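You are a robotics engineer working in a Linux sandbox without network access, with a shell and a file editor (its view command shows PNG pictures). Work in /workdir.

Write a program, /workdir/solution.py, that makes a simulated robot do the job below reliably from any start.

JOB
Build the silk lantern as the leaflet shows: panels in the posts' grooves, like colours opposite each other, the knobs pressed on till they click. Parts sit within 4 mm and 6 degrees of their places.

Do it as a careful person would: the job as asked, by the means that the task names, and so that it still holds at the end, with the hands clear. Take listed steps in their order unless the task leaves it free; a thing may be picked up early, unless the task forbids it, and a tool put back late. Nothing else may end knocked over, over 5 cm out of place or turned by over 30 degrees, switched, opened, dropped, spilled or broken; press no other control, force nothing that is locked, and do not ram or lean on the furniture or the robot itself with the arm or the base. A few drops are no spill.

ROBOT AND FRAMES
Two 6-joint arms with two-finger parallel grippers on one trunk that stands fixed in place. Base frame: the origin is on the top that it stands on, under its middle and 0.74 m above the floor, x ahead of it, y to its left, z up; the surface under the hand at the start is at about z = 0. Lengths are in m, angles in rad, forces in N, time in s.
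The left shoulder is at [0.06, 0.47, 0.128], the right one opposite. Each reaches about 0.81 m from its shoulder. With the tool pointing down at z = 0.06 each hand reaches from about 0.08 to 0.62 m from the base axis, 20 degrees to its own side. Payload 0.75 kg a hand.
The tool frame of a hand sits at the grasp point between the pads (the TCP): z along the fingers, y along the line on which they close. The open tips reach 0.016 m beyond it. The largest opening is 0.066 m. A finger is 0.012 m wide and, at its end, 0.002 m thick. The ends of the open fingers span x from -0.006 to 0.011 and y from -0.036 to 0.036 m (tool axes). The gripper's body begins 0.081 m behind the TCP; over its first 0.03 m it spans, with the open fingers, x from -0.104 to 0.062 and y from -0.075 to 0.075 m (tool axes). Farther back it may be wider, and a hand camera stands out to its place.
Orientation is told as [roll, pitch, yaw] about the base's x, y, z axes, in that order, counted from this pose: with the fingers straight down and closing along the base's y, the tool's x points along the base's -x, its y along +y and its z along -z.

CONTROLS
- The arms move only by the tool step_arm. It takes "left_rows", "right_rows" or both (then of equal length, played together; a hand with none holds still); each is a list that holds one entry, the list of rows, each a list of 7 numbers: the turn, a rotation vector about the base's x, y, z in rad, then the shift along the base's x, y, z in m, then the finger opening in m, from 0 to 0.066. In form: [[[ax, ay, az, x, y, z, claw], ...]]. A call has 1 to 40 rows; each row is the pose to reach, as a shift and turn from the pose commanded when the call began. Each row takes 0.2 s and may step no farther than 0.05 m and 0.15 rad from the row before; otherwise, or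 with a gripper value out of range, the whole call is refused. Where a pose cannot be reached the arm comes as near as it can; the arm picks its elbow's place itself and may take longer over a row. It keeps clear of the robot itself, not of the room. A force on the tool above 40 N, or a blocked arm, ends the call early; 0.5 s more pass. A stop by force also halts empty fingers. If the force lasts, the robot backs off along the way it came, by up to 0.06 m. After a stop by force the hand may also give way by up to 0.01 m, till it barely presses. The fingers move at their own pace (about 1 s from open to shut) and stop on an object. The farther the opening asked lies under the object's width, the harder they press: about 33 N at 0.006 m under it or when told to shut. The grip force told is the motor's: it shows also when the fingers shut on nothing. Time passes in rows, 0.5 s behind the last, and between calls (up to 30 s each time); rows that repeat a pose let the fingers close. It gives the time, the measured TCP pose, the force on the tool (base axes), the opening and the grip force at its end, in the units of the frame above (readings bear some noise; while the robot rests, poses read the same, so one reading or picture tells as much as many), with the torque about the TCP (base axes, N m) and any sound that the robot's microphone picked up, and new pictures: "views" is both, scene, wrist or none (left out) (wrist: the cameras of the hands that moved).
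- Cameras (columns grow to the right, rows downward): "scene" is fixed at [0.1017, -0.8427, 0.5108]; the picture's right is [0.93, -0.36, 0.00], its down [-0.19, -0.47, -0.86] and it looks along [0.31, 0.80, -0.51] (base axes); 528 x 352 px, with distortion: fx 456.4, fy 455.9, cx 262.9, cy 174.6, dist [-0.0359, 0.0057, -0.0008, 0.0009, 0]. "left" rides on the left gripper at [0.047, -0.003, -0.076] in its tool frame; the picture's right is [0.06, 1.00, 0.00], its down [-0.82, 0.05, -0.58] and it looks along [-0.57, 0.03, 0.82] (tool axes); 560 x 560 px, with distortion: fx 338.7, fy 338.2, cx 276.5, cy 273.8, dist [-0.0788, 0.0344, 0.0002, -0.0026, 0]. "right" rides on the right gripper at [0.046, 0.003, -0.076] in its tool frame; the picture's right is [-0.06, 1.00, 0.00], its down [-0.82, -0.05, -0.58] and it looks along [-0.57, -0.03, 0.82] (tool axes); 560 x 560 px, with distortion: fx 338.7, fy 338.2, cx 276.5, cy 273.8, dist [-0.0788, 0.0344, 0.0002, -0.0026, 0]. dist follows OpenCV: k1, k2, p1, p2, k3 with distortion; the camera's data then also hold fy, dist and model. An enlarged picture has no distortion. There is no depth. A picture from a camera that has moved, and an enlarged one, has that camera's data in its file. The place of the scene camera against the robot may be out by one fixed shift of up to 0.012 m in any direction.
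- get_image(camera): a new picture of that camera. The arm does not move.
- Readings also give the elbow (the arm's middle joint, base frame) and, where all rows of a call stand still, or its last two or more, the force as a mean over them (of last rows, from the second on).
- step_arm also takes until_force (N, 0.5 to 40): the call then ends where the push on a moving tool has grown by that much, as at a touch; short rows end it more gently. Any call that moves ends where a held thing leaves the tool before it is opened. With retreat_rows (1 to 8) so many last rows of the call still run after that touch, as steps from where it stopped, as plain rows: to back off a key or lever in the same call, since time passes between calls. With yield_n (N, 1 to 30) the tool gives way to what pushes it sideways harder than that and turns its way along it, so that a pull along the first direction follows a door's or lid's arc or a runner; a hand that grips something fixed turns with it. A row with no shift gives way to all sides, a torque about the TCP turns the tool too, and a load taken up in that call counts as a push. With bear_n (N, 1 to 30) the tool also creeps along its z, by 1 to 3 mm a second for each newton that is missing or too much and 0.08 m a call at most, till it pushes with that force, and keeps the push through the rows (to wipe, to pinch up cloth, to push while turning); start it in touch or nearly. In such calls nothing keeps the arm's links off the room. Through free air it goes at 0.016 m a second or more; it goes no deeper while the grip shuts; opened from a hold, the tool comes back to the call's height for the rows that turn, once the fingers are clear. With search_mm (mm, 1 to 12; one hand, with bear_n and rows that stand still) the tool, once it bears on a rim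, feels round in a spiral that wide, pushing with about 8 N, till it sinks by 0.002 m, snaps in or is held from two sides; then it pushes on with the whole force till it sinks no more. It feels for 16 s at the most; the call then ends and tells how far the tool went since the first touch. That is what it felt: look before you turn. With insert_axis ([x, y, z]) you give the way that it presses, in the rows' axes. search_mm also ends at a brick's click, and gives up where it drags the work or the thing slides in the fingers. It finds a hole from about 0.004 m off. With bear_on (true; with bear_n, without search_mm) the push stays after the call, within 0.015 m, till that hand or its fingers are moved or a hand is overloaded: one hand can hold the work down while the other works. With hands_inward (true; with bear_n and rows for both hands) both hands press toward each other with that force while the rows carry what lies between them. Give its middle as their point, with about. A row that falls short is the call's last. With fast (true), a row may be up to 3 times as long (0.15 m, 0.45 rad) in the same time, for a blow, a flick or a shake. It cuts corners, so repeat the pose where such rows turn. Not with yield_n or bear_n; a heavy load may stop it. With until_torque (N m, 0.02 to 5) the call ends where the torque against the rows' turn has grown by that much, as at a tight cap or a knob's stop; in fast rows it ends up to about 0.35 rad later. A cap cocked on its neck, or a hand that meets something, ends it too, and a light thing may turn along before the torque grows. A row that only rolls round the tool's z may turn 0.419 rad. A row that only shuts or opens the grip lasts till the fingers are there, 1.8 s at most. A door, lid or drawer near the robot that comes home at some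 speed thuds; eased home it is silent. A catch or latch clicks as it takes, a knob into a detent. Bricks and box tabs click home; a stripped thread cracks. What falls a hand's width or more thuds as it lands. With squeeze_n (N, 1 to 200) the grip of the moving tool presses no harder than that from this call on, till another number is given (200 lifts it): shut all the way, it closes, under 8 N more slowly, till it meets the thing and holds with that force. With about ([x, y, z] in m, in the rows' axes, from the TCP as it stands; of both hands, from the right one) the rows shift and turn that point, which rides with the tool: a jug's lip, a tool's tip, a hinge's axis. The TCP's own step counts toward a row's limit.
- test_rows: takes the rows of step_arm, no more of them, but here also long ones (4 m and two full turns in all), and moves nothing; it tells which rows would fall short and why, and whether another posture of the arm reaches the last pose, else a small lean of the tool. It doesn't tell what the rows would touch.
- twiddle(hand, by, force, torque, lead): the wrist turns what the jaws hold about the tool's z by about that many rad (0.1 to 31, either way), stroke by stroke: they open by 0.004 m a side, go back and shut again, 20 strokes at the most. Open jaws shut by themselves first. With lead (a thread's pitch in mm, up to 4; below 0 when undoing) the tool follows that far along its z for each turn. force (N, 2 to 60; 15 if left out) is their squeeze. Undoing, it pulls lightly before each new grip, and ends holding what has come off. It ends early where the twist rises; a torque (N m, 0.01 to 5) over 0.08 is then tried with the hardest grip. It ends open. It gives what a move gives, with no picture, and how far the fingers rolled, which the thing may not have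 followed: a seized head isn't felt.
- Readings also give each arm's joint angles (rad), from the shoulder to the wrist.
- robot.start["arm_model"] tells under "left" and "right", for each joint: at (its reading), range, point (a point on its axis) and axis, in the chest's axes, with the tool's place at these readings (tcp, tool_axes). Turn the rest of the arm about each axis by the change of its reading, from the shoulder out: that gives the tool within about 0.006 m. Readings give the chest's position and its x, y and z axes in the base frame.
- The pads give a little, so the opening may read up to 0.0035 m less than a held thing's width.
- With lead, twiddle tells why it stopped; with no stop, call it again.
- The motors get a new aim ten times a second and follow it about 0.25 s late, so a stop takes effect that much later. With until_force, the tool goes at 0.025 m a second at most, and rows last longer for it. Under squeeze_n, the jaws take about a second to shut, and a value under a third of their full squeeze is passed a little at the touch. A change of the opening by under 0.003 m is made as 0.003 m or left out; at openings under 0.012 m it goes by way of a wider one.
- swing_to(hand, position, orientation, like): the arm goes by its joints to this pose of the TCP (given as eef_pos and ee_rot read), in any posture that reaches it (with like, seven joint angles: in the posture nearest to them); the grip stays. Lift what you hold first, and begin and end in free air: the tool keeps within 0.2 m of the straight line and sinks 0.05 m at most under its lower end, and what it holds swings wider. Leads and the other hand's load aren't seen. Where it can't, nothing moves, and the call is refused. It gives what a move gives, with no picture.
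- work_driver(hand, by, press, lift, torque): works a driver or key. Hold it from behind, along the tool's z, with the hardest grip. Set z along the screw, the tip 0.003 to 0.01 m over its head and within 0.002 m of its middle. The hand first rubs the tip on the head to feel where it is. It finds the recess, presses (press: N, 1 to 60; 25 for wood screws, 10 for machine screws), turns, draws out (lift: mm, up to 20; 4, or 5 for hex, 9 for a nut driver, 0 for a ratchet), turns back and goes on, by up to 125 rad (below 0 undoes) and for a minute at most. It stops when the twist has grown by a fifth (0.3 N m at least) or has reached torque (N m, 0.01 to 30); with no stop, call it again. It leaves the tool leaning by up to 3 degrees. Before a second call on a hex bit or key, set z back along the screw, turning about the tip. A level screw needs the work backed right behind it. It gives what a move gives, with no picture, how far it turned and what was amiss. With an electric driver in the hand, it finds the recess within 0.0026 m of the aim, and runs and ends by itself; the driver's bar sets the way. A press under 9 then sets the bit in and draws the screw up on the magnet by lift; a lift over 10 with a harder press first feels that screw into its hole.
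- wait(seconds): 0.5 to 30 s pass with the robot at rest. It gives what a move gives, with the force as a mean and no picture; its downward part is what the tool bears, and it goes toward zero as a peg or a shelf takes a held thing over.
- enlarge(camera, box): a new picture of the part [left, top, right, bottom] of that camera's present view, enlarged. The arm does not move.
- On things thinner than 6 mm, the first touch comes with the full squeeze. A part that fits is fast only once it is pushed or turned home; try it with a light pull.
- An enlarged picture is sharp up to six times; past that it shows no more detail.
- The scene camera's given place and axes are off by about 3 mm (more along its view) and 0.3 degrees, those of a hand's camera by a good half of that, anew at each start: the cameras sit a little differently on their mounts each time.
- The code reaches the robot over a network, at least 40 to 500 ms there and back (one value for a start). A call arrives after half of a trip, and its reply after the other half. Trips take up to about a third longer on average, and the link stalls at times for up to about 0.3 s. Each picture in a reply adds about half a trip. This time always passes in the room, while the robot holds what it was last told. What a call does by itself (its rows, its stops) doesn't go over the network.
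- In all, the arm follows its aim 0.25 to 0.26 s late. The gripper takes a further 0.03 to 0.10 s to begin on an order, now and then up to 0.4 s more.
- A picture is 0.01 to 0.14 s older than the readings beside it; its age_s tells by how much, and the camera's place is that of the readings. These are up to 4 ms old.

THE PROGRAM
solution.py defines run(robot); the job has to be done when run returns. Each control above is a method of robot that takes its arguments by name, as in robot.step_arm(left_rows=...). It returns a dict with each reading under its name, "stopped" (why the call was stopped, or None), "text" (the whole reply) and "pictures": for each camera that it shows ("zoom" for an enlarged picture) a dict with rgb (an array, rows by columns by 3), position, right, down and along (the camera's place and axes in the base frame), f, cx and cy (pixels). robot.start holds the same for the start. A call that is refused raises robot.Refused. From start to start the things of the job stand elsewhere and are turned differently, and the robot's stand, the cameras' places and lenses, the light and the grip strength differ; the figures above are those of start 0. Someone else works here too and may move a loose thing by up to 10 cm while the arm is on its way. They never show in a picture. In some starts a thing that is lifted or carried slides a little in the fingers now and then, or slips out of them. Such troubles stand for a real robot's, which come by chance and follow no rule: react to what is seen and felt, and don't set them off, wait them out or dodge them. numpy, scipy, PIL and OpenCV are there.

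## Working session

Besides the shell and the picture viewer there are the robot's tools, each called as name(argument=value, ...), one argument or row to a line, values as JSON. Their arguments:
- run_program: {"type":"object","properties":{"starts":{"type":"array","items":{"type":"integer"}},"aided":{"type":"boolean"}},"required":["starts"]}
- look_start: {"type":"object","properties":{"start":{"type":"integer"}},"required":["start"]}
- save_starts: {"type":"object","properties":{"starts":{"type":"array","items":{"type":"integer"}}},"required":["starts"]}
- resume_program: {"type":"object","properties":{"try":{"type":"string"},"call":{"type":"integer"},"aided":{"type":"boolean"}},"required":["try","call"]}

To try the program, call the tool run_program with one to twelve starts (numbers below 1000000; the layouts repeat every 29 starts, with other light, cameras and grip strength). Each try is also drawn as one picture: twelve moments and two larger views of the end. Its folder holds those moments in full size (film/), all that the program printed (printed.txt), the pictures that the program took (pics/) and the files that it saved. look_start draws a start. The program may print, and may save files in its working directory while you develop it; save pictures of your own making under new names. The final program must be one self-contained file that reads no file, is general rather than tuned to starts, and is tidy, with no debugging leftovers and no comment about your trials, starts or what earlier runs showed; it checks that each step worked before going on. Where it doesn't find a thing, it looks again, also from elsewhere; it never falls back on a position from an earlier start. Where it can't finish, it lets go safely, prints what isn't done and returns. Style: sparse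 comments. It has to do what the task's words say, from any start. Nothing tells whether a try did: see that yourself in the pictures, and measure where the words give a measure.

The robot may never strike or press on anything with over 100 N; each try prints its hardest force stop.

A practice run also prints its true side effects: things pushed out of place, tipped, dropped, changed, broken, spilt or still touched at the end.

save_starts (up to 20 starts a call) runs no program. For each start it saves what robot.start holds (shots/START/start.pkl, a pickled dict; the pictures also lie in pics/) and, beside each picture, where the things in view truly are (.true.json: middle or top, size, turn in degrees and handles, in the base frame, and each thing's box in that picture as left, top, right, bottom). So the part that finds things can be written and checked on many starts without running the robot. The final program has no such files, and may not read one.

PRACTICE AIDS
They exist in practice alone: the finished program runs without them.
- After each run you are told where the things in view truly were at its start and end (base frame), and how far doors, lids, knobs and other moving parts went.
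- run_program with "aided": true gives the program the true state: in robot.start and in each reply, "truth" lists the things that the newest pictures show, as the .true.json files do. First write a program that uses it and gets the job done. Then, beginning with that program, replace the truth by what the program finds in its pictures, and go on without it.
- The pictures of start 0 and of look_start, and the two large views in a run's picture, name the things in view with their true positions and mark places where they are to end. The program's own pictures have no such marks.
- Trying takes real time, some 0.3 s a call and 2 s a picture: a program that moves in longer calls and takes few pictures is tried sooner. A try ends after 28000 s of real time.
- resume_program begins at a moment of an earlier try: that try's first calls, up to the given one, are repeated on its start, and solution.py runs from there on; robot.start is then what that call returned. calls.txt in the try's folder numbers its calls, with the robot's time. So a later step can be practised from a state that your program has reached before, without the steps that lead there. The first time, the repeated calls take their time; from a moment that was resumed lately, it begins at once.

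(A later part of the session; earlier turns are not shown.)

```bash
cd /workdir && cat src/p6_job.py
```

```text
# ---------------------------------------------------------------- the job

SEATED = {'candle': spread((0.2, 0.2, 1), (0.4, 0.4, 1)), 'post': spread((0.2, 0.2, 0.8), (0.25, 0.25, 0.2)),
          'panel': spread((0.3, 0.1, 0.3), (0.6, 0.5, 0.3)), 'frame': spread((0.2, 0.2, 0.5), (0.7, 0.7, 0.4)),
          'knob': spread((1, 1, 1), (0.6, 0.6, 0.5))}
SLID = spread((0.1, 2.5, 0.1), (1.5, 0.05, 2))
BLURRED = spread((0.3, 0.5, 0.3), (0.1, 0.1, 0.3))
SIDEWAYS = np.array([1, 0, 1, 0, 1, 0])
AWKWARD = 1.5


class Builder(Scene):

    def __init__(self, robot):
        super().__init__(robot)
        self.seats, self.homes, self.lost, self.setbacks = [], {}, [], 0

    def built(self):
        return [self.base] + [seat.part for seat in self.seats if seat.part]

    # ------------------------------------------------------------ taking and setting down

    def holder(self, part):
        return next((arm for arm in (self.right, self.left) if arm.held is part), None)

    def take(self, arm, part, G, upright=True):
        """Closes the hand on a part by the grasp G, coming from above or else along the fingers."""
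        kind, reach = KINDS[part.name], Reach(arm, upright=upright)
        above = reach.away(part.pose() @ G)
        if not self.holder(part):
            self.homes[part] = [(part.parent, part.T)]
        arm.claw = kind.open
        height = next((h for h in (0.06, 0.045) if reach.strain(part.pose() @ G, h) < 2
                       and reach.free(part.pose() @ G, h, kind.open, part)), kind.lift)
        arm.travel(arm.tool.joints_for(shifted(part.pose() @ G, above * height)))
        for height in (0.022, 0.0):
            before = part.pose()
            self.world.doubt(part, spread((0.5, 0, 0), 0) * (part.name == 'panel'))
            score = self.track([arm.look()], [part], [ON_TABLE * k for k in (0.3, 1, 2.5)], part.level(above))
            if score is not None and score < 1.2 or norm((part.pose() - before)[:3, 3]) > 0.02:
                raise Astray(part)
            arm.straight(shifted(part.pose() @ G, above * (height + 3 * MM)), 0.008)
        miss = arm.settle(part.pose() @ G, np.zeros((1, 3)), 0.9 * MM, 3, above)
        arm.grip(0.0, kind.squeeze)
        say('grip', part.name, arm.opening / MM, miss / MM, (inv(G) @ inv(part.pose()) @ arm.pose())[:3, 3] / MM)
        askew = 0.02 * norm(G[::2, 1]) * (part.name == 'panel')
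        if not max(1.5 * MM, kind.width - 4.2 * MM) < arm.opening < kind.width + 1.2 * MM + askew:
            arm.grip(kind.open)
            raise Astray(part, 'was missed')
        self.hold(arm, part, G)

    def hold(self, arm, part, G):
        """Takes a part to be where the closed pads put it."""
        off = inv(arm.pose()) @ part.pose() @ G
        G = squared(G) if part.name == 'panel' else G
        self.world.place(part, arm.tool, pose(off[:3, 3] * (1, 0, 1), rot_y(turn_of(off)[1])) @ inv(G), np.zeros(6))
        self.world.doubt(part, spread((1.5 if part.name in ('knob', 'candle') else 0.3, 1, 0.3), (0.8, 0.3, 0.8)), G)
        arm.held = part
        self.G = G  # dev

    def pick(self, arm, part, G):
        kind, in_lantern = KINDS[part.name], part.parent is self.base
        self.take(arm, part, G)
        arm.rise(max(kind.lift, (kind.entry + 0.03 - part.pose()[2, 3]) * in_lantern), 0.006)

    def let_go(self, arm, by=0.012):
        part, arm.held = arm.held, None
        self.world.place(part, None, part.pose(), spread(1, 1.5))
        arm.grip(min(WIDE, KINDS[part.name].width + by))

    def set_down(self, arm, T):
        part = arm.held
        arm.travel(arm.tool.joints_for(shifted(T @ inv(part.T), Z * 0.04)))
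        self.track([arm.look()], [part], [SLID * k for k in (0.6, 1.5, 4)], arm.pads(), 1.65)
        arm.straight(shifted(T @ inv(part.T), Z * 6 * MM), 0.008)
        arm.straight(shifted(T @ inv(part.T), -Z * MM), 0.002, learn=0, rest=1)
        self.let_go(arm)
        self.world.place(part, None, T, ON_TABLE)
        arm.rise(0.05, 0.008)

    @contextlib.contextmanager
    def foresight(self, part):
        """Gives the right hand's reach as it will be once it is this part's turn."""
        self.world.keep_out['lantern'] = plain_shape((-70, -70, 0), (70, 70, 185), BLACK), self.base.pose()
        try:
            yield Reach(self.right, self.all('post') + self.all('panel') if part.name in ('knob', 'frame') else ())
        finally:
            del self.world.keep_out['lantern']

    def bare_spots(self, part, lying=False):
        """Places on the table from which the right hand takes a part with ease; a lying one points to its shoulder."""
        disc = cv2.circle(np.zeros((29, 29), np.float32), (14, 14), 14, 1, -1)
        places = Plan(self.views, (0.08, -0.54), (0.48, 0.14)).search([(TABLE, 0.0, disc / disc.sum())], count=70, apart=0.035)
        places = [T for score, T in places if score > 0.6]
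        if lying:
            places = [T @ pose(R=rot_z(np.arctan2(y, x) + swing)) @ LYING[part.name] for T in places for swing in (0, -0.6, 0.6)
                      for x, y, _ in [self.right.chain.shoulder - T[:3, 3]]]
        places = np.array(places).reshape(-1, 4, 4)
        others = self.world.things(but=[part])
        with self.foresight(part) as reach:
            return [Spot(T, 4 if lying and part.name == 'post' else 12) for T in places[gaps(part.shape, places, others) > 0.03]
                    if reach.can_take(part, T, 8 if lying else 0.2)]

    def set_aside(self, part, lying=False, spots=None):
        """Stands or lays a part on a bare spot, with either hand. False if neither can."""
        spots = self.bare_spots(part, lying) if spots is None else spots
        for arm in (self.right, self.left):
            if self.holder(part) not in (arm, None):
                continue
            if arm is self.left:
                self.park(self.right)
            plan = best_plan(arm, part, spots, ways=cross_grasps(part.name) if lying else None)
            if plan:
                G, spot, turn = plan
                say('note', 'aside', lying, part.name, arm.side, spot.T[:2, 3], G[:3, 2])
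                if not arm.held:
                    self.pick(arm, part, G)
                self.set_down(arm, spot.T @ turn)
                self.park(self.left)
                return True
        return False

    def stand_up(self, part):
        """Stands a part on a bare spot. If it lies awkwardly, it is first laid elsewhere."""
        return self.set_aside(part) or part.name in LYING and self.set_aside(part, lying=True) and self.set_aside(part)

    # ------------------------------------------------------------ seating

    def steady(self):
        """A post that nothing touches stands upright in its socket."""
        for seat in self.seats:
            if seat.name == 'post' and seat.part:
                off = inv(seat.T) @ seat.part.T
                top = apply(off, Z * POST_WOOD) * (1, 1, 0)
                foot = np.clip(top, -0.6 * MM, 0.6 * MM)
                R = rot_of(np.cross(Z, np.clip(top - foot, -3 * MM, 3 * MM)) * 0.4 / POST_WOOD) @ rot_z(np.clip(yaw_of(off), -0.05, 0.05))
                self.world.place(seat.part, self.base, seat.T @ pose(foot, R), SEATED['post'])

    def landmarks(self, but=()):
        return [part for part in self.built() if part.name not in ('panel', 'knob') and part not in but]

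    def follow_lantern(self, view, but=()):
        """Measures the lantern in a view. Gives the parts that served as landmarks."""
        self.steady()
        fixed = self.landmarks(but)
        score = self.track([view], fixed, [NUDGED * k for k in (1, 5, 16)], good=1.4, by_colour=False)
        if score is not None and score < 1.05:
            raise Astray(self.base)
        return fixed

    def inspect(self):
        """Measures the lantern from above."""
        arm, top = self.right, apply(self.base.pose(), Z * POST_TOP)
        view = self.peek(arm, top, 0.27, within=25 * DEG, ignore=self.built()) or self.peek(arm, top, 0.25, ignore=self.built())
        if view:
            fixed = self.follow_lantern(view)
            fit(self.world, [zoom for zoom in [arm.zoom(apply(self.base.pose(), square(0.07, POST_TOP)))] if zoom], fixed)
        say('inspect', [np.r_[apply(inv(s.T) @ s.part.T, Z * POST_WOOD)[:2] / MM, yaw_of(inv(s.T) @ s.part.T) / DEG] for s in self.seats[1:5] if s.name == 'post' and s.part])

    def gauge(self, arm, earlier=None):
        """Finds how a panel sits between the pads, from its top corners or, given a list of earlier views, also its foot.

        Gives the enlarged views and how far the corners were off.
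        """
        part, world, whole = arm.held, self.world, earlier is not None
        near = np.sign(apply(inv(part.T), arm.camera.T[:3, 3])[0])
        corners = (np.array([(-48, 0, 114), (48, 0, 114), (48, 0, 0)]) * (near, 1, 1) * MM)[:2 + whole]
        zooms = [arm.zoom(apply(part.pose(), corners[:1]), 140), arm.zoom(apply(part.pose(), corners[1:]), 150 + 70 * whole)]
        if not all(zooms):
            raise Trouble('the panel has swung out of view')
        for _ in range(1 + 2 * whole):
            T = inv(arm.camera.T) @ part.T
            ends = [bar_end([pair[k > 0] for pair in [zooms, *(earlier or ())]], T, corner, k != 1, 0.7 * (not whole))
                    for k, corner in enumerate(corners)]
            ways, misses, scores = map(np.array, zip(*ends))
            say('  gauge', misses / MM, scores)
            off = np.abs(misses).max() if scores.min() > 1.05 else np.inf
            if whole or 0.6 * MM < off < np.inf:
                world.doubt(part, SLID * (1, 1, 1, 1, 0, 1), arm.pads())
                A = adjoint(inv(T)) @ world.relative(part, arm.camera)
                world.update(np.c_[np.cross(corners, ways), ways] @ A, misses, np.where(scores > 1.05, 0.1, 10) * MM)
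            if whole:
                world.doubt(part, BLURRED * SIDEWAYS, arm.pads())
                fit(world, zooms, [part])
            if off < 0.4 * MM:
                break
        return zooms, off

    def sight(self, arm, seat, close=True, touching=False):
        """Measures the held part and its seat. Gives how far a panel's corners were off."""
        part, kind, world = arm.held, KINDS[seat.name], self.world
        view = arm.look()
        fixed = self.follow_lantern(view, seat.supports() if touching else ())
        zooms, off = [], 0
        if seat.name != 'panel':
            score = self.track([view], [part], [SLID * k for k in (0.6, 1.5, 4)], arm.pads(), 1.65)
            if score is not None and score < 1.1:
                raise Trouble('cannot tell how the %s sits in the hand' % part.name)
        elif part.pose()[2, 3] > POST_TOP - 0.012:
            zooms, off = self.gauge(arm)
        if close:
            marks = Marks(world, view, part).points
            zooms += [arm.zoom(apply(part.pose(), points)) for points in kind.sights
                      if (norm(marks - points.mean(0)) < np.ptp(points[:, 0])).any()]
            world.doubt(part, BLURRED * (SIDEWAYS if seat.name == 'panel' else 1), arm.pads())
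            world.doubt(self.base, NUDGED)
            fine = fit(world, [zoom for zoom in zooms if zoom], fixed + [part])
            say('  zoom', [(b.name, *f) for b, f in fine.items() if f[1]])
        say('sight', turn_of(part.T @ self.G) / DEG, (part.T @ self.G)[:3, 3] / MM)
        return off

    def seat_it(self, arm, seat, turn):
        part, kind = arm.held, KINDS[seat.name]

        def aim(depth, offset=np.eye(4)):
            return shifted(seat.pose(depth) @ offset @ turn @ inv(part.T), Z * (seat.depth() - depth))

        def sunk():
            return seat.depth() - apply(inv(seat.pose()) @ part.pose(), kind.feet)[:, 2].max()

        def state():
            return apply(inv(seat.pose() @ turn) @ part.pose(), kind.feet[:2]) / MM - (kind.feet[:2] + Z * seat.depth()) / MM

        def backdrops():
            """Shifts toward the lantern's middle at which a panel's foot stands out, best against the table."""
            outside = [y for y in (-0.042, -0.048, -0.054) for T in [aim(-HOVER - 4 * MM, pose(Y * y))]
                       if arm.strain(T) < 1.5 and arm.clearance([arm.tool.joints_for(T)])[0] > 0.012]
            return outside + [0.019, 0.025, 0.031]

        def line_up(attempt):
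            if seat.name == 'panel':
                earlier = []
                for k, inward in enumerate(backdrops() + backdrops()[:2]):
                    arm.straight(aim(-HOVER - (12, 3)[k % 2] * MM, pose(Y * inward)))
                    zooms, off = self.gauge(arm, earlier)
                    if earlier and off < 0.4 * MM:
                        break
                    earlier = [zooms]
                else:
                    raise Trouble('cannot tell how the panel sits in the hand')
                arm.straight(aim(-HOVER), 0.006)
                self.sight(arm, seat, False)
                arm.settle(aim(-0.026), apply(part.T, kind.feet), MM, 4)
            for height in (9 * MM, 4 * MM):
                arm.straight(aim(-height), 0.004)
                if MM < self.sight(arm, seat) < np.inf or sunk() < -height - 4 * MM:
                    return False
            x, y, yaw = RNG.normal(size=3) * np.clip(attempt - 1, 0, 3) * (0.17 * MM, 0.17 * MM, 0.15 * DEG)
            miss = arm.settle(aim(-1.8 * MM, pose((x, y, 0), rot_z(yaw))), apply(part.T, kind.feet), kind.within)
            say('settled', seat.name, attempt, miss / MM, state())
            return True

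        def lower(depth, first):
            arm.straight(shifted(arm.pose(), Z * (sunk() - depth)) if first else aim(depth), 0.0015 if depth < 0.015 else 0.004, learn=0)
            felt = sunk()
            self.sight(arm, seat, False, touching=True)
            say('  stage', depth / MM, felt / MM, sunk() / MM, state())
            if depth > 0.1:
                return sunk() > depth - 0.025
            return sunk() > 0.95 * depth - 2 * MM and (depth > 0.015 or felt - sunk() < 1.5 * MM)

        height = 0.04 if arm.strain(aim(-0.04)) < 1.5 else HOVER
        arm.travel(arm.tool.joints_for(aim(-height, pose(Y * backdrops()[0] * (seat.name == 'panel')))))
        for attempt in range(6):
            self.sight(arm, seat, False)
            if line_up(attempt) and all(lower(depth, depth == kind.stages[0]) for depth in kind.stages):
                break
            arm.rise(sunk() + (HOVER if seat.name == 'panel' else 0.012), 0.004)
        else:
            raise Trouble('the %s does not go in' % seat.name)

    def press(self, arm):
        """Pushes straight down, harder step by step, until something clicks. Gives whether it did."""
        start = T = arm.pose()
        for _ in range(18):
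            T = shifted(T, (start - arm.pose())[:3, 3] * (0.6, 0.6, 0) - Z * 2 * MM)
            if 'snap' in arm.sounds or not arm.follow([arm.tool.joints_for(T)], step=0.003, learn=0, rest=1):
                break
            say('press', (arm.pose() - start)[:3, 3] / MM, arm.reply['right_ft_force'])
< truncated lines 282-326 >
...    before, arm.claw = part.pose(), opening
        arm.travel(arm.tool.joints_for(shifted(T, Z * 0.04)))
        self.track([arm.look()], [part], [ON_TABLE * k for k in (0.3, 1)], part.level())
        return flat_pose(part.pose()) @ inv(flat_pose(before))

    def push(self, part, push):
        arm = push.arm
        say('note', 'push', push.arm.side, push.frames[0][:2, 3] / MM, push.frames[-1][:2, 3] / MM)
        push.frames[0] = self.hover(arm, part, push.start(), SPREAD) @ push.frames[0]
        floor = self.touch_down(arm, push.start())
        arm.follow([arm.tool.joints_for(shifted(F @ push.hand, floor)) for F in push.between(6)], 0.005, learn=0)
        arm.straight(push.frames[-1] @ pose(-X * 6 * MM) @ push.hand, 0.004, learn=0)
        arm.rise(0.05, 0.008)
        self.world.place(part, None, push.frames[-1] @ inv(push.frames[0]) @ part.pose(), ON_TABLE)

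    def scoop(self, part, scoop):
        """Gives whether the hand got hold of the panel."""
        arm, helper = scoop.arm, scoop.helper
        say('note', 'scoop', scoop.arm.side, bool(scoop.helper), scoop.frame[:2, 3] / MM, scoop.frame[:2, 0], scoop.side, scoop.way, scoop.rise)
        if helper:
            moved = self.hover(helper, part, scoop.stop, Scoop.OPEN)
            scoop.frame, stop = moved @ scoop.frame, moved @ scoop.stop
            helper.straight(shifted(stop, self.touch_down(helper, stop) - Z * MM), 0.002, learn=0)
        scoop.frame = self.hover(arm, part, scoop.start(), Scoop.OPEN) @ scoop.frame
        inside = inv(scoop.frame) @ part.pose()
        scoop.frame = shifted(scoop.frame, self.touch_down(arm, scoop.start()))
        tools = [blend(scoop.start(), scoop.tools()[0], t) for t in (0.2, 0.6)] + scoop.tools(6)
        arm.follow([arm.tool.joints_for(T) for T in tools], 0.004, learn=0)
        arm.look()  # dev
        arm.grip(0.0, KINDS['panel'].squeeze)
        say('note', 'scooped', arm.opening / MM)
        if 1.5 * MM < arm.opening < 9 * MM:
            self.world.place(part, None, scoop.tilted(scoop.rise + 9) @ inside, np.zeros(6))
            self.hold(arm, part, inv(part.pose()) @ arm.pose())
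        else:
            arm.grip(Scoop.OPEN)
        if helper:
            helper.straight(helper.pose() @ pose(-Z * 0.03), 0.008)
            helper.rise(0.04)
        arm.straight(shifted(arm.pose(), Z * 0.07 - scoop.frame[:3, 0] * 0.008), 0.006)
        if helper:
            self.park(helper)
        return arm.held is part

    def clear_round(self, panel):
        """Moves the frame from beside a fallen panel to the empty holder or a far spot. Gives whether it did."""
        frame, = self.all('frame')
        middle = flat_pose(panel.pose())[:3, 3]
        if frame.parent or norm(frame.pose()[:3, 3] - middle) > 0.25:
            return False
        spots = [Spot(holder.pose() @ pose(Z * STAND_TOP, rot_z(yaw * DEG)), 4) for holder in self.world.bodies()
                 if holder.name == 'holder' and frame.pose()[2, 3] < 0.01 for yaw in (0, 22, 45, 67)]
        others = self.world.things(but=[frame])
        spots = [spot for spot in spots if gaps(frame.shape, shifted(spot.T, Z * 0.012)[None], others)[0] > 8 * MM]
        spots += [spot for spot in self.bare_spots(frame) if norm(spot.T[:3, 3] - middle) > 0.25]
        return self.set_aside(frame, spots=spots)

    def rescue(self, part):
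        """Gets a fallen panel into either hand."""
        arms = self.left, self.right
        walls = [body for body in self.world.bodies() if body is self.base or body.shape.stuff[0] == PINE]
        for _ in range(9):
            for arm in arms:
                self.park(arm)
            hold, level = rim_hold(arms, part, part.pose()), flat_pose(part.pose())
            if hold:
                arm, G = hold
                say('note', 'rim', arm.side, G[:3, 3] / MM, G[:3, 2])
                self.take(arm, part, G, False)
                arm.rise(max(0.06, 0.04 - apply(part.pose(), part.shape.cloud)[:, 2].min()), 0.006)
                return
            flat = apply(part.pose(), part.shape.cloud)[:, 2].max() < 0.011
            scoop = flat and best_scoop(arms, part, level, walls)
            push = flat and not scoop and next_push(arms, part, level, walls)
            if not (scoop or push or self.clear_round(part)):
                push = next_push(arms, part, level, walls, self.all('knob') + self.all('frame')) if flat else shove(arms, part)
                if not push:
                    break
            if push:
                self.push(part, push)
            elif scoop and self.scoop(part, scoop):
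                return
            self.seek(part, [(None, part.T)])
        raise Trouble('cannot get hold of the fallen panel')

    # ------------------------------------------------------------ fetching

    def face(self, arm, giver, part):
        """Measures a panel in the other hand by a look at its face."""
        middle, way = apply(part.pose(), part.shape.middle), part.pose()[:3, 1]
        view = self.peek(arm, middle, 0.25, way * np.sign(way @ (middle - arm.chain.shoulder - 0.3 * Z)), 60 * DEG, [part])
        if view:
            self.track([view], [part], [SLID * k for k in (1, 3, 6)], giver.pads(), 1.65)

    def hand_over(self, giver, taker, part, wanted):
        """One hand holds a panel out, and the other takes it by one of the wanted grasps. Gives that one, or None."""
        self.park(taker)
        meet = meeting(giver, taker, part, wanted)
        if not meet:
            return None
        own, q, G = meet
        say('pass', giver.side, giver.tool.pose_at(q)[:3, 3], own[:3, 2], own[:3, 3], tilt_of(giver.tool.pose_at(q) @ inv(own)) / DEG)
        if not giver.held:
            self.pick(giver, part, own)
        giver.travel(q)
        self.world.doubt(part, SLID * 2, giver.pads())
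        if self.setbacks:
            self.face(taker, giver, part)
        self.take(taker, part, G, False)
        giver.held = None
        giver.grip(KINDS['panel'].open)
        giver.straight(giver.pose() @ pose(-Z * 0.06))
        self.park(giver)
        return G

    def pick_for(self, part, seats, limit=np.inf):
        """Picks a resting part up with the right hand, if it can then be seated. Gives (grasp, seat, turn), or None."""
        plan = None if self.holder(part) else best_plan(self.right, part, seats, limit)
        if plan:
            self.pick(self.right, part, plan[0])
        return plan

    def fetch_panel(self, part, seats):
        """Gets a panel's top into the right hand, passing it from hand to hand where needed."""
        left, right = self.left, self.right
        if not self.holder(part) and not part.parent:
            self.rescue(part)
        plan = self.pick_for(part, seats, AWKWARD)
        if plan:
            return plan
        options = list(plans(right, part, seats))
        tops, sides = [G for G, *_ in options], [G for G, _ in side_grasps() if abs(G[0, 2]) > 0.8]
        for _ in range(4):
            if not right.held:
                taken = self.hand_over(left, right, part, tops)
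                plan = next((option for option in options if option[0] is taken), None) or self.pick_for(part, seats)
                if plan:
                    break
            useful = [side for top in tops for side in sides if apart(left, side, top)]
            if (left.held or self.hand_over(right, left, part, useful[:8]) is None) \
                    and (right.held or self.hand_over(left, right, part, sides) is None):
                break
        return plan

    def fetch(self, part, seats):
        """Gets a part into the right hand. Gives (grasp, seat, turn)."""
        if part.name == 'panel':
            plan = self.fetch_panel(part, seats)
        else:
            if (self.holder(part) or part.name != 'frame' and tilt_of(part.pose()) > 10 * DEG) and not self.stand_up(part):
                raise Trouble('cannot stand the %s up' % part.name)
            if part.shape is self.shapes['plain post']:
                turn, = self.find_grooves(part, [pose()])
                self.world.place(part, None, part.pose() @ turn, ON_TABLE)
                part.shape = self.shapes['post']
            plan = self.pick_for(part, seats, AWKWARD)
            if not plan:
                self.set_aside(part)
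                plan = self.pick_for(part, seats)
        if not plan:
            raise Trouble('cannot get the ' + part.name)
        return plan

    # ------------------------------------------------------------ the steps

    def make_room(self):
        """Draws the base nearer if a side is out of reach, and moves what the lantern would put out of reach."""
        for _ in range(2):
            if hardest_panel(self.right, self.seats, np.zeros(3)) > 0.7:
                self.draw_base()
        for part in self.all('knob') + self.all('frame'):
            with self.foresight(part) as reach:
                easy = reach.can_take(part, part.pose(), AWKWARD)
            if not easy:
                self.set_aside(part)

    def draw_base(self):
        """Pulls the base along by the shut fingertips in its hollow."""
        arm, base = self.right, self.base
        others = self.world.things(but=[base])
        toward = unit((arm.chain.shoulder - base.pose()[:3, 3]) * (1, 1, 0))
        shifts = [rot_z(angle * DEG) @ toward * far * MM for angle in range(-60, 61, 15) for far in (15, 25, 35, 45)]
        shifts = [(min(hardest_panel(arm, self.seats, shift), 9) + 10 * norm(shift) - shift @ toward, shift) for shift in shifts
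                  if gaps(base.shape, np.array([shifted(base.pose(), shift * t) for t in (0.5, 1)]), others).min() > 0.01]
        if not shifts:
            return
        shift = min(shifts, key=lambda pair: pair[0])[1]
        say('note', 'draw', shift * 1000)
        heading = np.arctan2(-shift[1], -shift[0])
        arm.claw = 0.0
        arm.travel(arm.tool.joints_for(pose(apply(base.pose(), Z * 0.09), rot_z(heading) @ TOOL_DOWN)))
        self.follow_lantern(arm.look())
        T = pose(apply(base.pose(), Z * (BASE_TOP + 4 * MM)), rot_z(heading) @ TOOL_DOWN)
        arm.straight(T, 0.008)
        arm.straight(shifted(T, shift + unit(shift) * 0.012), 0.004, learn=0)
        arm.straight(shifted(T, shift), 0.004, learn=0)
        arm.rise(0.07)
        self.world.place(base, None, shifted(base.pose(), shift), ON_TABLE * 1.5)
        self.follow_lantern(arm.look())

    def open_seats(self, part):
        seats = [seat for seat in self.seats if seat.name == part.name and not seat.part]
        if part.name != 'panel':
            return seats
        return [seat for seat in seats if seat.opposite.part and seat.opposite.part.shape is part.shape] \
            or [seat for seat in seats if not seat.opposite.part]

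    def well_held(self, part):
        """Whether a part could be seated as it sits in the hand."""
        if part.name != 'panel':
            return part.shape is not self.shapes['plain post']
        return any(norm(off[:3, 3]) < 0.02 and norm(turn_of(off)) < 0.3 for G, _ in grasps('panel') for off in [part.T @ G])

    def install(self, name, count):
        """Sees to it that this many parts of a kind are in their seats."""
        arm = self.right
        if sum(part.name == name for part in self.built()) >= count:
            return
        loose = [part for part in self.all(name) if part not in self.built()]
        loose.sort(key=lambda part: (part.parent is not None, norm(part.pose()[:3, 3] - arm.chain.shoulder)))
        part = arm.held or self.left.held or loose[self.setbacks // 3 % len(loose)]
        plan = None
        if arm.held and self.setbacks % 2 and self.well_held(part):
            plan = best_plan(arm, part, self.open_seats(part))
        elif name in ('panel', 'frame') and not self.holder(part):
            self.inspect()
        say('plan', name)
        _, seat, turn = plan or self.fetch(part, self.open_seats(part))
        self.homes[part][1:] = [(self.base, seat.T @ turn)]
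        arm.sounds = ''
        self.seat_it(arm, seat, turn)
        clicked = name != 'knob' or self.press(arm)
        self.leave(arm, seat, turn)
        if not (clicked or self.tamp(arm, part)):
            print('No click was heard from a knob.')

    def recover(self):
        """Gets the hands clear, and finds what was lost."""
        for arm in (self.right, self.left):
            arm.note(self.robot.wait(seconds=0.5))
            arm.check_grip()
            if arm is self.right or not arm.held:
                deep = KINDS[arm.held.name].entry + HOVER - arm.held.pose()[2, 3] if arm.held else 0
                if arm.pose()[2, 3] < 0.27 or deep > 0:
                    arm.rise(max(0.05, deep), 0.008)
        while self.lost:
            thing = self.lost[0]
            if not self.holder(thing):
                self.seek(thing, self.homes.get(thing, [(thing.parent, thing.T)]))
                for seat in self.open_seats(thing):
                    if seat.holds(thing):
                        seat.part = thing
                        if thing.name == 'knob':
                            self.right.sounds = ''
                            self.tamp(self.right, thing)
            self.lost.pop(0)

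    def persist(self, step, *arguments):
        """Tries a step until it works."""
        for count in range(8):
            self.setbacks = count
            try:
                if count:
                    self.recover()
                return step(*arguments)
            except Defeat:
                raise
            except (Trouble, self.robot.Refused) as trouble:
                print('Setback:', trouble)
                say('note', trouble)
                if isinstance(trouble, Astray) and trouble.thing not in self.lost:
                    self.lost.append(trouble.thing)
        raise Trouble('gave up after too many setbacks')

    def build(self):
        self.survey()
        self.seats = lantern_seats(self.base)
        self.persist(self.make_room)
        for name, total in (('candle', 1), ('post', 4), ('panel', 4), ('frame', 1), ('knob', 4)):
            for count in range(1, total + 1):
                self.persist(self.install, name, count)

    def stand_clear(self):
        """Sets down whatever is still held, and parks the arms."""
        for arm in (self.right, self.left):
            with contextlib.suppress(Trouble, self.robot.Refused):
                if arm.held:
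                    self.recover()
                    plan = best_plan(arm, arm.held, self.bare_spots(arm.held))
                    if plan:
                        self.set_down(arm, plan[1].T @ plan[2])
                self.park(arm)


def run(robot):
    builder = Builder(robot)
    try:
        builder.build()
    except Trouble as trouble:
        undone = [seat.name for seat in builder.seats if not seat.part] or ['all']
        print('Stopped: %s. Not in place: %s.' % (trouble, ', '.join(undone)))
    builder.stand_clear()
```

```bash
cd /workdir && sed -n 276,330p src/p6_job.py
```

```text
        start = T = arm.pose()
        for _ in range(18):
            T = shifted(T, (start - arm.pose())[:3, 3] * (0.6, 0.6, 0) - Z * 2 * MM)
            if 'snap' in arm.sounds or not arm.follow([arm.tool.joints_for(T)], step=0.003, learn=0, rest=1):
                break
            say('press', (arm.pose() - start)[:3, 3] / MM, arm.reply['right_ft_force'])
        arm.follow([arm.q], learn=0)
        return 'snap' in arm.sounds

    def tamp(self, arm, knob):
        """Presses on a knob with the shut fingertips. Gives whether it clicked."""
        top, reach = apply(knob.pose(), Z * 0.025), Reach(arm)
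        ways = [(cost + reach.strain(T, 0.03), T) for G, cost in grasps('knob')
                for T in [pose(top - G[:3, :3] @ (2.5 * MM, 0, 16 * MM), G[:3, :3])]]
        cost, T = min(ways, key=lambda way: way[0])
        arm.claw = 0.0
        arm.travel(arm.tool.joints_for(shifted(T, Z * 0.03)))
        arm.settle(shifted(T, Z * 3 * MM), np.zeros((1, 3)), MM, 3)
        arm.straight(T, 0.002)
        clicked = self.press(arm)
        arm.rise(0.04, 0.008)
        return clicked

    def leave(self, arm, seat, turn):
        """Lets go of a seated part and checks that it stays."""
        part = arm.held
        self.let_go(arm)
        self.world.place(part, self.base, inv(self.base.pose()) @ seat.pose() @ turn, SEATED[seat.name])
        self.homes[part] = [(self.base, part.T)]
        seat.part = part
        arm.rise(0.05, 0.008)
        view = arm.look()
        self.follow_lantern(view)
        score = self.track([view], [part], [np.zeros(6)])
        say('seated', seat.name, score, turn_of(inv(seat.T @ turn) @ part.T) / DEG, (inv(seat.T @ turn) @ part.T)[:3, 3] / MM)
        if score is not None and score < 1.3 or not seat.holds(part):
            seat.part = None
            raise Astray(part)

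    # ------------------------------------------------------------ fallen things

    def touch_down(self, arm, T):
        """Lowers the fingertips on the table near the pose T. Gives the shift from there to a light touch."""
        arm.straight(shifted(T, Z * 6 * MM), 0.008)
        arm.straight(shifted(T, -Z * 3.5 * MM), 0.002, learn=0)
        say('touch', arm.side, (arm.pose() - T)[:3, 3] / MM, arm.reply[arm.side + '_ft_force'])
        return Z * ((arm.pose() - T)[2, 3] - 0.8 * MM)

    def hover(self, arm, part, T, opening):
        """Takes a hand above the pose T and measures a flat panel from there. Gives how that moved it."""
        before, arm.claw = part.pose(), opening
        arm.travel(arm.tool.joints_for(shifted(T, Z * 0.04)))
        self.track([arm.look()], [part], [ON_TABLE * k for k in (0.3, 1)], part.level())
        return flat_pose(part.pose()) @ inv(flat_pose(before))
```

```bash
cd /workdir && cat src/p5_grasps.py
```

```text
# ---------------------------------------------------------------- grips and seats

class Kind:
    """How one kind of part is held and seated. Lengths are given in mm.

    It enters its seat at the height entry, lined up to within so much at its feet, and goes down by stages.
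    """

    def __init__(self, width, open_by, squeeze, lift, entry, within, stages, feet, turns, sights):
        self.width, self.open, self.squeeze, self.lift = width * MM, (width + open_by) * MM, squeeze, lift * MM
        self.entry, self.within, self.stages, self.feet = entry, within * MM, np.array(stages) * MM, np.array(feet) * MM
        self.turns, self.sights = turns, [points * MM for points in sights]


POST_TOP = SOCKET_FLOOR + POST_WOOD
PIN_TOP = SOCKET_FLOOR + POST_TIP
HOVER = 0.03
KINDS = {
    'candle': Kind(38, 24, 20, 35, BASE_TOP, 0.5, (6, 10, 15, 22), [(0, 0, 0)], 24, [square(22, 0)]),
    'post': Kind(20, 16, 30, 36, BASE_TOP, 0.45, (5.5, 9.5, 15, 22), square(10, 0), 1, [square(16, 0)]),
    'panel': Kind(5, 22, 30, 40, POST_TOP, 0.4, (4.2, 8.2, 15, 50, 115), [(-48, 0, 0), (48, 0, 0)], 2,
                  [square(16, 0, (-54, 0)), square(16, 0, (54, 0))]),
    'frame': Kind(28, 24, 200, 35, PIN_TOP, 0.7, (10, 14, 22), square(54, 0), 4, []),
    'knob': Kind(22, 20, 200, 30, PIN_TOP, 0.6, (6.5,), [(0, 0, 0)], 24, [square(16, 0)]),
}


def grasp(point, yaw, lean, overlap):
    """The tool's pose in a part, with the fingertips overlap beyond the point. Lengths in mm.

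    At yaw 0 the camera is on the part's -x side; a lean above 0 tips the hand away from that side.
    """
    R = rot_z(yaw) @ rot_y(lean * DEG) @ TOOL_DOWN
    return pose((rot_z(yaw) @ point - R @ (2.5, 0, 16 - overlap)) * MM, R)


def grasps(name):
    """The ways to hold a part for seating it, each with a cost."""
    turns = {'post': 4}.get(name, KINDS[name].turns)
    for k, lean in itertools.product(range(turns), (0, -8, 8, -15, 15, -23, 23, -32, 32, -42, 42, -52, 52)):
        yaw, cost, steep = 2 * np.pi * k / turns, (lean / 20) ** 2, abs(lean) > 40
        if name == 'candle':
            yield grasp((0, 0, 39), yaw, lean, 9), 0.5 * cost
        elif name == 'post':
            yield grasp((0, 0, 123), yaw, lean, 6 if steep else 12), cost
        elif name == 'knob':
            yield grasp((0, 0, 18), yaw, lean, 5 if steep else 7), 0.5 * cost
        elif name == 'panel':
            if abs(lean) <= 15:
                yield grasp((-33 if lean > 10 else -27, 0, 109.5), yaw, lean, 11), cost * 2
        else:
            for side, (x, extra) in itertools.product((-54, 54), ((-22, 0), (-5, 0.5))):
                yield grasp((x, side, 7), yaw, lean, 4.5), cost + extra


def cross_grasps(name):
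    """The ways to take a part that lies on its side, from above."""
    heights = {'post': (68, 40, 100, 15, 123), 'candle': (24, 38, 10), 'knob': (17,)}[name]
    for yaw, lean, z in itertools.product(np.arange(0, 360, 90 if name == 'post' else 30), (90, 70, 110, -90, -70, -110), heights):
        yield grasp((0, 0, z), yaw * DEG, lean, 5), (abs(lean) / 20 - 4.5) ** 2 + abs(z - heights[0]) / 50


def side_grasps():
    """The ways to hold a panel by a side bar, which leave its top to the other hand."""
    for yaw, sign, lean, z in itertools.product((0, np.pi), (-1, 1), (35, 45, 55, 65, 78), (55, 75)):
        yield grasp((43.5 * sign, 0, z), yaw, lean * sign, 14), 0.1 * (z < 70)


def corner_grasps():
    for yaw, sign, lean in itertools.product((0, np.pi), (-1, 1), (0, 12, 25, 40)):
        yield grasp((39 * sign, 0, 105), yaw, lean * sign, 12), 0.3


def rim_grasps():
    """The ways to take a panel anywhere on its rim, also with the jaws askew to its faces."""
    for yaw, k, along, swing, askew in itertools.product((0, np.pi), range(4), (-0.8, -0.4, 0, 0.4, 0.8), (0, -30, 30, -55, 55),
                                                         (0, -15, 15, -28, 28, -41, 41)):
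        if abs(swing) < 40 or swing * along > 40:
            point = rot_y(k * np.pi / 2) @ (along * (43.5, 52.5)[k % 2], 0, (52.5, 43.5)[k % 2]) + (0, 0, 57)
            G = grasp(point, yaw, 90 * k + swing, 8) @ pose(Z * 0.01, rot_x(askew * DEG)) @ pose((0, -askew * 0.07 * MM, -0.01))
            yield G, (askew / 28) ** 2 + 0.5 * (swing / 55) ** 2 + 0.3 * along ** 2


def squared(G):
    """A grasp on a panel as it is once the pads lie on its faces."""
    y, z = Y * np.sign(G[1, 1]), unit(G[:3, 2] * (1, 0, 1))
    return pose(apply(G, Z * 0.01) * (1, 0, 1) - z * 0.01, np.c_[np.cross(y, z), y, z])


class Seat:
    """A place in the lantern. It follows the posts that it hangs on."""

    def __init__(self, base, name, T, posts=()):
        self.base, self.name, self.T, self.posts = base, name, T, posts
        self.part = self.opposite = None
        self.turns = [pose(R=rot_z(a)) for a in np.linspace(0, 2 * np.pi, KINDS[name].turns, endpoint=False)]

    def supports(self):
        return [seat.part for seat in self.posts]

    def pose(self, depth=0.0):
        """The posts give way to a part that is well inside."""
        T = self.base.pose() @ self.T
        if not self.posts or depth > 0.02:
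            return T
        height = KINDS[self.name].entry - SOCKET_FLOOR
        tops = apply(inv(T), [apply(seat.part.pose(), Z * height) for seat in self.posts])[:, :2]
        meant = apply(inv(self.T), [seat.T[:3, 3] for seat in self.posts])[:, :2]
        twist = np.sum(meant[:, 0] * tops[:, 1] - meant[:, 1] * tops[:, 0]) / (np.sum(meant ** 2) + 1e-6)
        return T @ pose(np.r_[tops.mean(0), 0], rot_z(twist))

    def depth(self):
        return KINDS[self.name].entry - self.T[2, 3]

    def holds(self, part):
        """Whether a part is measured to sit in this place."""
        off = inv(self.base.pose() @ self.T) @ part.pose()
        turned = tilt_of(off) if len(self.turns) > 4 else min(norm(turn_of(off @ turn)) for turn in self.turns)
        return norm(off[:3, 3]) < 3.5 * MM and turned < 5 * DEG


class Spot:
    """A bare place on the table."""

    def __init__(self, T, turns):
        self.T, self.turns = T, [pose(R=rot_z(2 * np.pi * k / turns)) for k in range(turns)]

    def pose(self):
        return self.T

    def depth(self):
        return 0.01


def lantern_seats(base):
    turns = [rot_z(k * np.pi / 2) for k in range(4)]
    posts = [Seat(base, 'post', pose(c + Z * SOCKET_FLOOR, R)) for c, R in zip(CORNERS, turns)]
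    panels = [Seat(base, 'panel', pose(R @ (0, -PITCH, BASE_TOP), R), (posts[k], posts[k - 3])) for k, R in enumerate(turns)]
    for k, seat in enumerate(panels):
        seat.opposite = panels[k - 2]
    knobs = [Seat(base, 'knob', pose(c + Z * (POST_TOP + FRAME_H)), (post,)) for c, post in zip(CORNERS, posts)]
    return [Seat(base, 'candle', pose(Z * SOCKET_FLOOR)), *posts, *panels, Seat(base, 'frame', pose(Z * POST_TOP), posts), *knobs]


class Reach:
    """Judges strokes of a hand, upright or along the tool, remembering what it has worked out."""

    def __init__(self, arm, ignore=(), upright=True):
        self.arm, self.ignore, self.upright, self.strains, self.rooms = arm, ignore, upright, {}, {}

    def away(self, T):
        return Z if self.upright else -T[:3, 2]

    def strain(self, T, height):
        key = (T.round(3) + 0.0).tobytes(), height
        if key not in self.strains:
            low = self.arm.strain(T)
            self.strains[key] = max(low, self.arm.strain(shifted(T, self.away(T) * height))) if low < np.inf else low
        return self.strains[key]

    def free(self, T, height, opening, part, need=3 * MM):
        key = (T.round(3) + 0.0).tobytes(), height
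        if key not in self.rooms:
            qs = self.arm.line(T, shifted(T, self.away(T) * height))
            self.rooms[key] = -1 if qs is None else self.arm.clearance(qs, [part, *self.ignore], opening, floor=-3 * MM).min()
        return self.rooms[key] > need

    def can_take(self, part, T, limit):
        """Whether a part at T could be picked up at a cost under the limit."""
        kind = KINDS[part.name]
        return any(cost < limit and cost + self.strain(T @ G, kind.lift) < limit and self.free(T @ G, kind.lift, kind.open, part)
                   for G, cost in grasps(part.name))


def placings(reach, G, seats):
    """For a grasp: (strain, seat, turn of the part in it, the tool's pose there), for each way that is in reach."""
    for seat, T in seats:
        for turn in seat.turns:
            tool = T @ turn @ G
            strain = reach.strain(tool, seat.depth() + HOVER)
            if strain < np.inf:
                yield strain, seat, turn, tool


def plans(arm, part, seats, T=None, limit=np.inf, ways=None):
    """Each (grasp, seat, turn) that takes a part from T to a seat, best first; without T, from anywhere."""
    kind, reach, options, given = KINDS[part.name], Reach(arm), [], set()
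    seats = [(seat, seat.pose()) for seat in seats]
    for G, cost in ways or grasps(part.name):
        if T is not None:
            cost += reach.strain(T @ G, kind.lift)
        if cost < limit:
            options += [(cost + strain, G, *rest) for strain, *rest in placings(reach, G, seats)]
    for cost, G, seat, turn, tool in sorted(options, key=lambda option: option[0]):
        if cost < limit and id(G) not in given and (T is None or reach.free(T @ G, kind.lift, kind.open, part)) \
                and reach.free(tool, seat.depth() + HOVER, kind.width + 10 * MM, part, 1.5 * MM):
            given.add(id(G))
            yield G, seat, turn


def best_plan(arm, part, seats, limit=np.inf, ways=None):
    """The best plan for a part that rests or is in this hand, or None."""
    if arm.held is part:
        return next(plans(arm, part, seats, None, limit, [(inv(part.T), 0)]), None)
    return next(plans(arm, part, seats, part.pose(), limit, ways), None)


def apart(arm, own, G):
    """Whether a hand can come in for the grasp G on a panel that another has by its own."""
    stroke, opening = np.array([G @ pose(-Z * z) for z in (0, 0.03, 0.06)]), KINDS['panel'].open
    return all(gaps(shape, stroke @ T, arm.hand(own, opening)).min() > 0.022 for shape, T in arm.hand(pose(), opening))


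def holds(arm, part):
    """The (grasp, cost) by which a hand has a panel, or could take it to pass it on."""
    if arm.held is part:
        return [(inv(part.T), 0)]
    kind, reach, T = KINDS['panel'], Reach(arm), part.pose()
    ways = sorted(((G, cost + reach.strain(T @ G, kind.lift)) for G, cost in (*side_grasps(), *corner_grasps())), key=lambda way: way[1])
    return list(itertools.islice(((G, cost) for G, cost in ways
                                  if cost < np.inf and reach.free(T @ G, kind.lift, kind.open, part)), 20))


def meeting(giver, taker, part, wanted):
    """Where a hand can hold a panel out for one of the wanted grasps: (its own grasp, its joint angles there, that one)."""
    kind, yours, mine = KINDS['panel'], Reach(taker, upright=False), holds(giver, part)
    others = giver.world.things(but=[part])
    for limit, sway in ((2, 0), (3, 0.4), (4, 2), (6, 2)):
        places = np.array([pose(middle, rot_of(RNG.normal(size=3) * sway) @ rot_z(RNG.uniform(0, 7))) @ pose(-Z * PANEL_H / 2)
                           for middle in RNG.uniform((0.17, -0.13, 0.11), (0.43, 0.13, 0.32), (2500, 3))])
        places = places[gaps(part.shape, places, others) > 0.035]
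        for G in wanted:
            pairs = [(cost + yours.strain(H @ G, 0.045) + giver.strain(H @ own) + 2 * H[2, 3], own, H)
                     for own, cost in mine if apart(giver, own, G) for H in places if yours.strain(H @ G, 0.045) < limit]
            for cost, own, H in sorted(pairs, key=lambda pair: pair[0])[:150]:
                if cost > limit or not yours.free(H @ G, 0.06, kind.open, part, 0.016):
                    continue
                q = giver.tool.joints_for(H @ own, 0.03)
                if q is not None and giver.clearance([q], load=(part, inv(own)), floor=0.03)[0] > 0.03:
                    with giver.imagine(q, kind.width):
                        if Reach(taker, upright=False).free(H @ G, 0.06, kind.open, part, 0.014):
                            return own, q, G
    return None


def hardest_panel(arm, seats, shift):
    """The strain of the worst panel seat, were the base shifted."""
    reach = Reach(arm)
    return max(min(cost + reach.strain(shifted(seat.pose(1.0) @ G, shift), seat.depth() + HOVER) for G, cost in grasps('panel'))
               for seat in seats if seat.name == 'panel')


# ---------------------------------------------------------------- fallen panels

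SPREAD = 0.06


def rim_hold(arms, part, T):
    """The best (arm, grasp) for a panel that lies anyhow at T, or None."""
    kind, ways, options = KINDS['panel'], [(G, cost) for G, cost in rim_grasps() if (T @ G)[2, 2] < 0.1], []
    for arm in arms:
        toward, up = Reach(arm, upright=False), Reach(arm)
        for G, cost in ways:
            if min(apply(T @ G, finger.shape.cloud + Y * side * kind.open / 2)[:, 2].min() for finger, side in zip(arm.fingers, (-1, 1))) > -2 * MM:
                options.append((cost + toward.strain(T @ G, kind.lift) + up.strain(T @ G, 0.06) / 2 + 0.4 * RNG.random(), G, toward, up))
    options = sorted((option for option in options if option[0] < 8), key=lambda option: option[0])
    for need, (_, G, toward, up) in itertools.product((7 * MM, MM), options):
        if toward.free(T @ G, kind.lift, kind.open, part, need) and up.free(T @ G, 0.06, kind.width, part, MM):
            return toward.arm, G
    return None


def flat_pose(T):
    """The level frame on the table under the middle of a panel that lies at T."""
    return pose(apply(T, Z * PANEL_H / 2) * (1, 1, 0), rot_z(yaw_of(T)))


def sides(level):
    """For a flat panel: each frame under its middle with x across an edge, and half its length along that x."""
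    return [(level @ pose(R=rot_z(k * np.pi / 2)), (PANEL_W, PANEL_H)[k % 2] / 2) for k in range(4)]


def works(arm, tools, opening, part):
    """The strain of a row of tool poses at the table; infinite if the hand would meet anything but the part."""
    strain = 0
    for T in tools:
        strain = max(strain, arm.strain(T))
        if strain > 3:
            return np.inf
    qs = np.array([arm.tool.joints_for(T) for T in tools])
    smooth = np.abs(np.diff(qs, axis=0)).max() < 1.3
    return strain if smooth and arm.clearance(qs, [part], opening, floor=-0.02).min() > 2 * MM else np.inf


class Scoop:
    """Takes up a flat panel whose far edge has a backstop: a stand, or else a pad of the other hand.

    A pad lifts the near edge by friction, rolls until one of its corners is underneath, and slides in.
    """

    OPEN = 0.032
    # the panel's rise, the hand's lean against it, its roll and yaw (deg); the share of the preload; the overlap (mm)
    STEPS = np.array([(0, 18, 0, -6, 1, 0), (18, 24, 0, -6, 1, 0), (18, 24, 30, -19, 1, 0), (18, 24, 30, 0, 1, 0)])

    def __init__(self, arm, frame, half, side, way=0, rise=30):
        self.arm, self.frame, self.half, self.side, self.way, self.rise = arm, frame, half, side, way, rise
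        self.helper, self.stop, self.gap = None, None, 0

    def tilted(self, rise):
        return self.frame @ pose(X * (self.half + self.gap), rot_y(rise * DEG)) @ pose(-X * self.half)

    def tool(self, rise=0, lean=18, roll=0, yaw=-6, preload=0, overlap=0):
        square_on = rot_z(self.side * np.pi / 2) @ TOOL_DOWN
        R = rot_z(self.way * yaw * DEG) @ rot_y(-lean * DEG) @ rot_x(self.way * roll * DEG) @ square_on
        corner = np.array([2.5 - 5 * self.side * self.way, self.side * self.OPEN / 2 / MM, 16 - overlap]) * MM
        push = preload * (0.02 if self.helper else 0.014)
        return self.tilted(rise) @ pose((push - self.half, 0, 0.6 * MM) - R @ corner, R)

    def start(self):
        return shifted(self.tool(), -self.frame[:3, 0] * (self.gap + 7 * MM))

    def tools(self, count=1):
        """The tool's poses from the first press on, count to a step."""
        steps = np.r_[self.STEPS, [(10 + self.rise / 2, 52, 20, 0, 0.85, 0), (self.rise, 80, 0, 0, 0, 14)]]
        return [self.tool(*step) for step in [steps[0], *np.concatenate(np.linspace(steps[:-1], steps[1:], count + 1, axis=1)[:, 1:])]]


def wall_gap(frame, half, walls):
    """How far a flat panel is from a wall that lies squarely ahead of it, or None."""
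    ahead = np.arange(-4, 16) * MM
    points = np.array([apply(frame, np.outer(half + ahead, X) + (0, y, 3 * MM)) for y in (-0.02, 0.02)])
    for wall in walls:
        inside = wall.shape.distance(apply(inv(wall.pose()), points)) < 0
        if inside[:, -1].all() and np.ptp(inside.argmax(1)) <= 5:
            return ahead[inside.argmax(1)].mean()
    return None


def best_scoop(arms, part, level, walls):
    """The best way to scoop up a panel that lies flat at this level pose, or None."""
    options = []
    for (frame, half), (arm, other) in itertools.product(sides(level), (arms, arms[::-1])):
        gap, stops = wall_gap(frame, half, walls), [(0.5, None)]
        if gap is None:
            stops = [Scoop(other, frame @ pose(X * 3 * MM, rot_z(np.pi)), half, side).tool(lean=52, yaw=0) for side in (-1, 1)]
            stops = [(works(other, [T @ pose(-Z * 0.03), shifted(T, Z * 0.03), T], Scoop.OPEN, part), shifted(T, Z * MM)) for T in stops]
        cost, stop = min(stops, key=lambda pair: pair[0])
        for side, way, rise in itertools.product((-1, 1), (-1, 1), (30,) if gap is None else (35, 60)) if cost < np.inf else ():
            scoop = Scoop(arm, frame, half, side, way, rise)
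            scoop.helper, scoop.stop, scoop.gap = (other, stop, 3 * MM) if gap is None else (None, None, gap)
            tools = [shifted(scoop.start(), Z * 0.04), scoop.start(), *scoop.tools()]
            with other.imagine(other.q if stop is None else other.tool.joints_for(stop), Scoop.OPEN):
                options.append((cost + works(arm, tools + [shifted(tools[-1], Z * 0.06)], Scoop.OPEN, part) + 0.3 * RNG.random(), scoop))
    cost, scoop = min(options, key=lambda option: option[0], default=(np.inf, None))
    return scoop if cost < np.inf else None


class Push:
    """A stroke of two fingertips against an edge of a flat panel, which passes through the given frames."""

    def __init__(self, frames, half):
        self.frames, self.half = frames, half
        self.arm = self.hand = None

    def between(self, count):
        return [blend(A, B, t) for A, B in zip(self.frames, self.frames[1:]) for t in np.linspace(0, 1, count)]

    def start(self):
        return self.frames[0] @ pose(-X * 8 * MM) @ self.hand

    def assign(self, arms, part, others):
        """Chooses the hand. False if there is none, or if the panel would meet any of the others."""
        x, y = self.half / MM, (PANEL_W + PANEL_H) / 2 / MM - self.half / MM
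        room = gaps(plain_shape((-x, -y, 0), (x, y, 5), WOOD), np.array(self.between(7)), others)
        if room.min() < min(room[0] - MM, 3 * MM):
            return False
        options = []
        for arm, yaw, lean in itertools.product(arms, (0, np.pi), (13, 0)):
            R = rot_y(-lean * DEG) @ rot_z(yaw) @ TOOL_DOWN
            self.hand = pose((-self.half, 0, 10 * MM * np.sin(lean * DEG)) - R @ (2.5 - 5 * np.cos(yaw), 0, 16) * MM, R)
            tools = [shifted(self.start(), Z * 0.04), self.start(), *(F @ self.hand for F in self.between(4))]
            options.append((works(arm, tools, SPREAD, part) + 0.1 * yaw, arm, self.hand))
        cost, self.arm, self.hand = min(options, key=lambda option: option[0])
        return cost < np.inf


def strokes(frame, half, walls):
    """The (cost, frames, wall) of pushes along a frame's x: by some lengths, or until the panel lies flush with a wall."""
    for far in (0.025, 0.05, 0.08, 0.12, 0.17):
        yield 0.08 + far, [frame, frame @ pose(X * far)], None
    for wall, side in itertools.product(walls, range(4)):
        depth, width = np.roll(wall.shape.cloud[:, :2].max(0), side)
        W = wall.pose() @ pose(R=rot_z(side * np.pi / 2)) @ pose(-X * depth)
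        skew = yaw_of(inv(W) @ frame)
        corner = np.array([half, -np.sign(skew) * ((PANEL_W + PANEL_H) / 2 - half), 0])
        x, y, _ = apply(inv(W) @ frame, corner)
        far, y = -x / np.cos(skew), y - x * np.tan(skew)
        if abs(skew) < 50 * DEG and -4 * MM < far < 0.2 and abs(y - corner[1]) < width - 0.025 and (abs(y) < width - 6 * MM or abs(skew) < 0.1):
            yield 0.12 + far, [frame] + [W @ pose(Y * y, rot_z(skew * share)) @ pose(-corner) for share in (1, 0.5, 0)], wall


def next_push(arms, part, level, walls, light=()):
    """The first of up to three pushes that bring a flat panel to where it can be scooped up, or None."""
    queue, seen = [], set()

    def branch(level, cost, path):
        for k, (frame, half) in enumerate(sides(level)):
            if len(path) < 3 and not (path and half == path[-1].half):
                queue.extend((cost + more, k, wall, path + [Push(frames, half)]) for more, frames, wall in strokes(frame, half, walls))
        queue.sort(key=lambda item: -item[0])

    branch(level, 0, [])
    while queue and len(seen) < 120:
        cost, k, wall, path = queue.pop()
        end = path[-1].frames[-1] @ pose(R=rot_z(-k * np.pi / 2))
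        key = (*np.rint(end[:2, 3] / 0.02), round(yaw_of(end) / 0.2), wall)
        if key not in seen and path[-1].assign(arms, part, part.world.things(but=[part, wall, *light])):
            if best_scoop(arms, part, end, walls):
                return path[0]
            seen.add(key)
            branch(end, cost, path)
    return None


def shove(arms, part):
    """A push that takes a leaning panel off its support, or None."""
    others, cloud = part.world.things(but=[part]), apply(part.pose(), part.shape.cloud)
    for far, (frame, half) in itertools.product((0.03, 0.06, 0.1, 0.14), sides(flat_pose(part.pose()))):
        room = gaps(part.shape, np.array([shifted(part.pose(), frame[:3, 0] * far * t) for t in (0.3, 0.6, 1)]), others)
        start = frame @ pose(X * (half + apply(inv(frame), cloud)[:, 0].min()))
        push = Push([start, start @ pose(X * far)], half)
        if room.min() > -3 * MM and room[-1] > 8 * MM and push.assign(arms, part, []):
            return push
    return None
```

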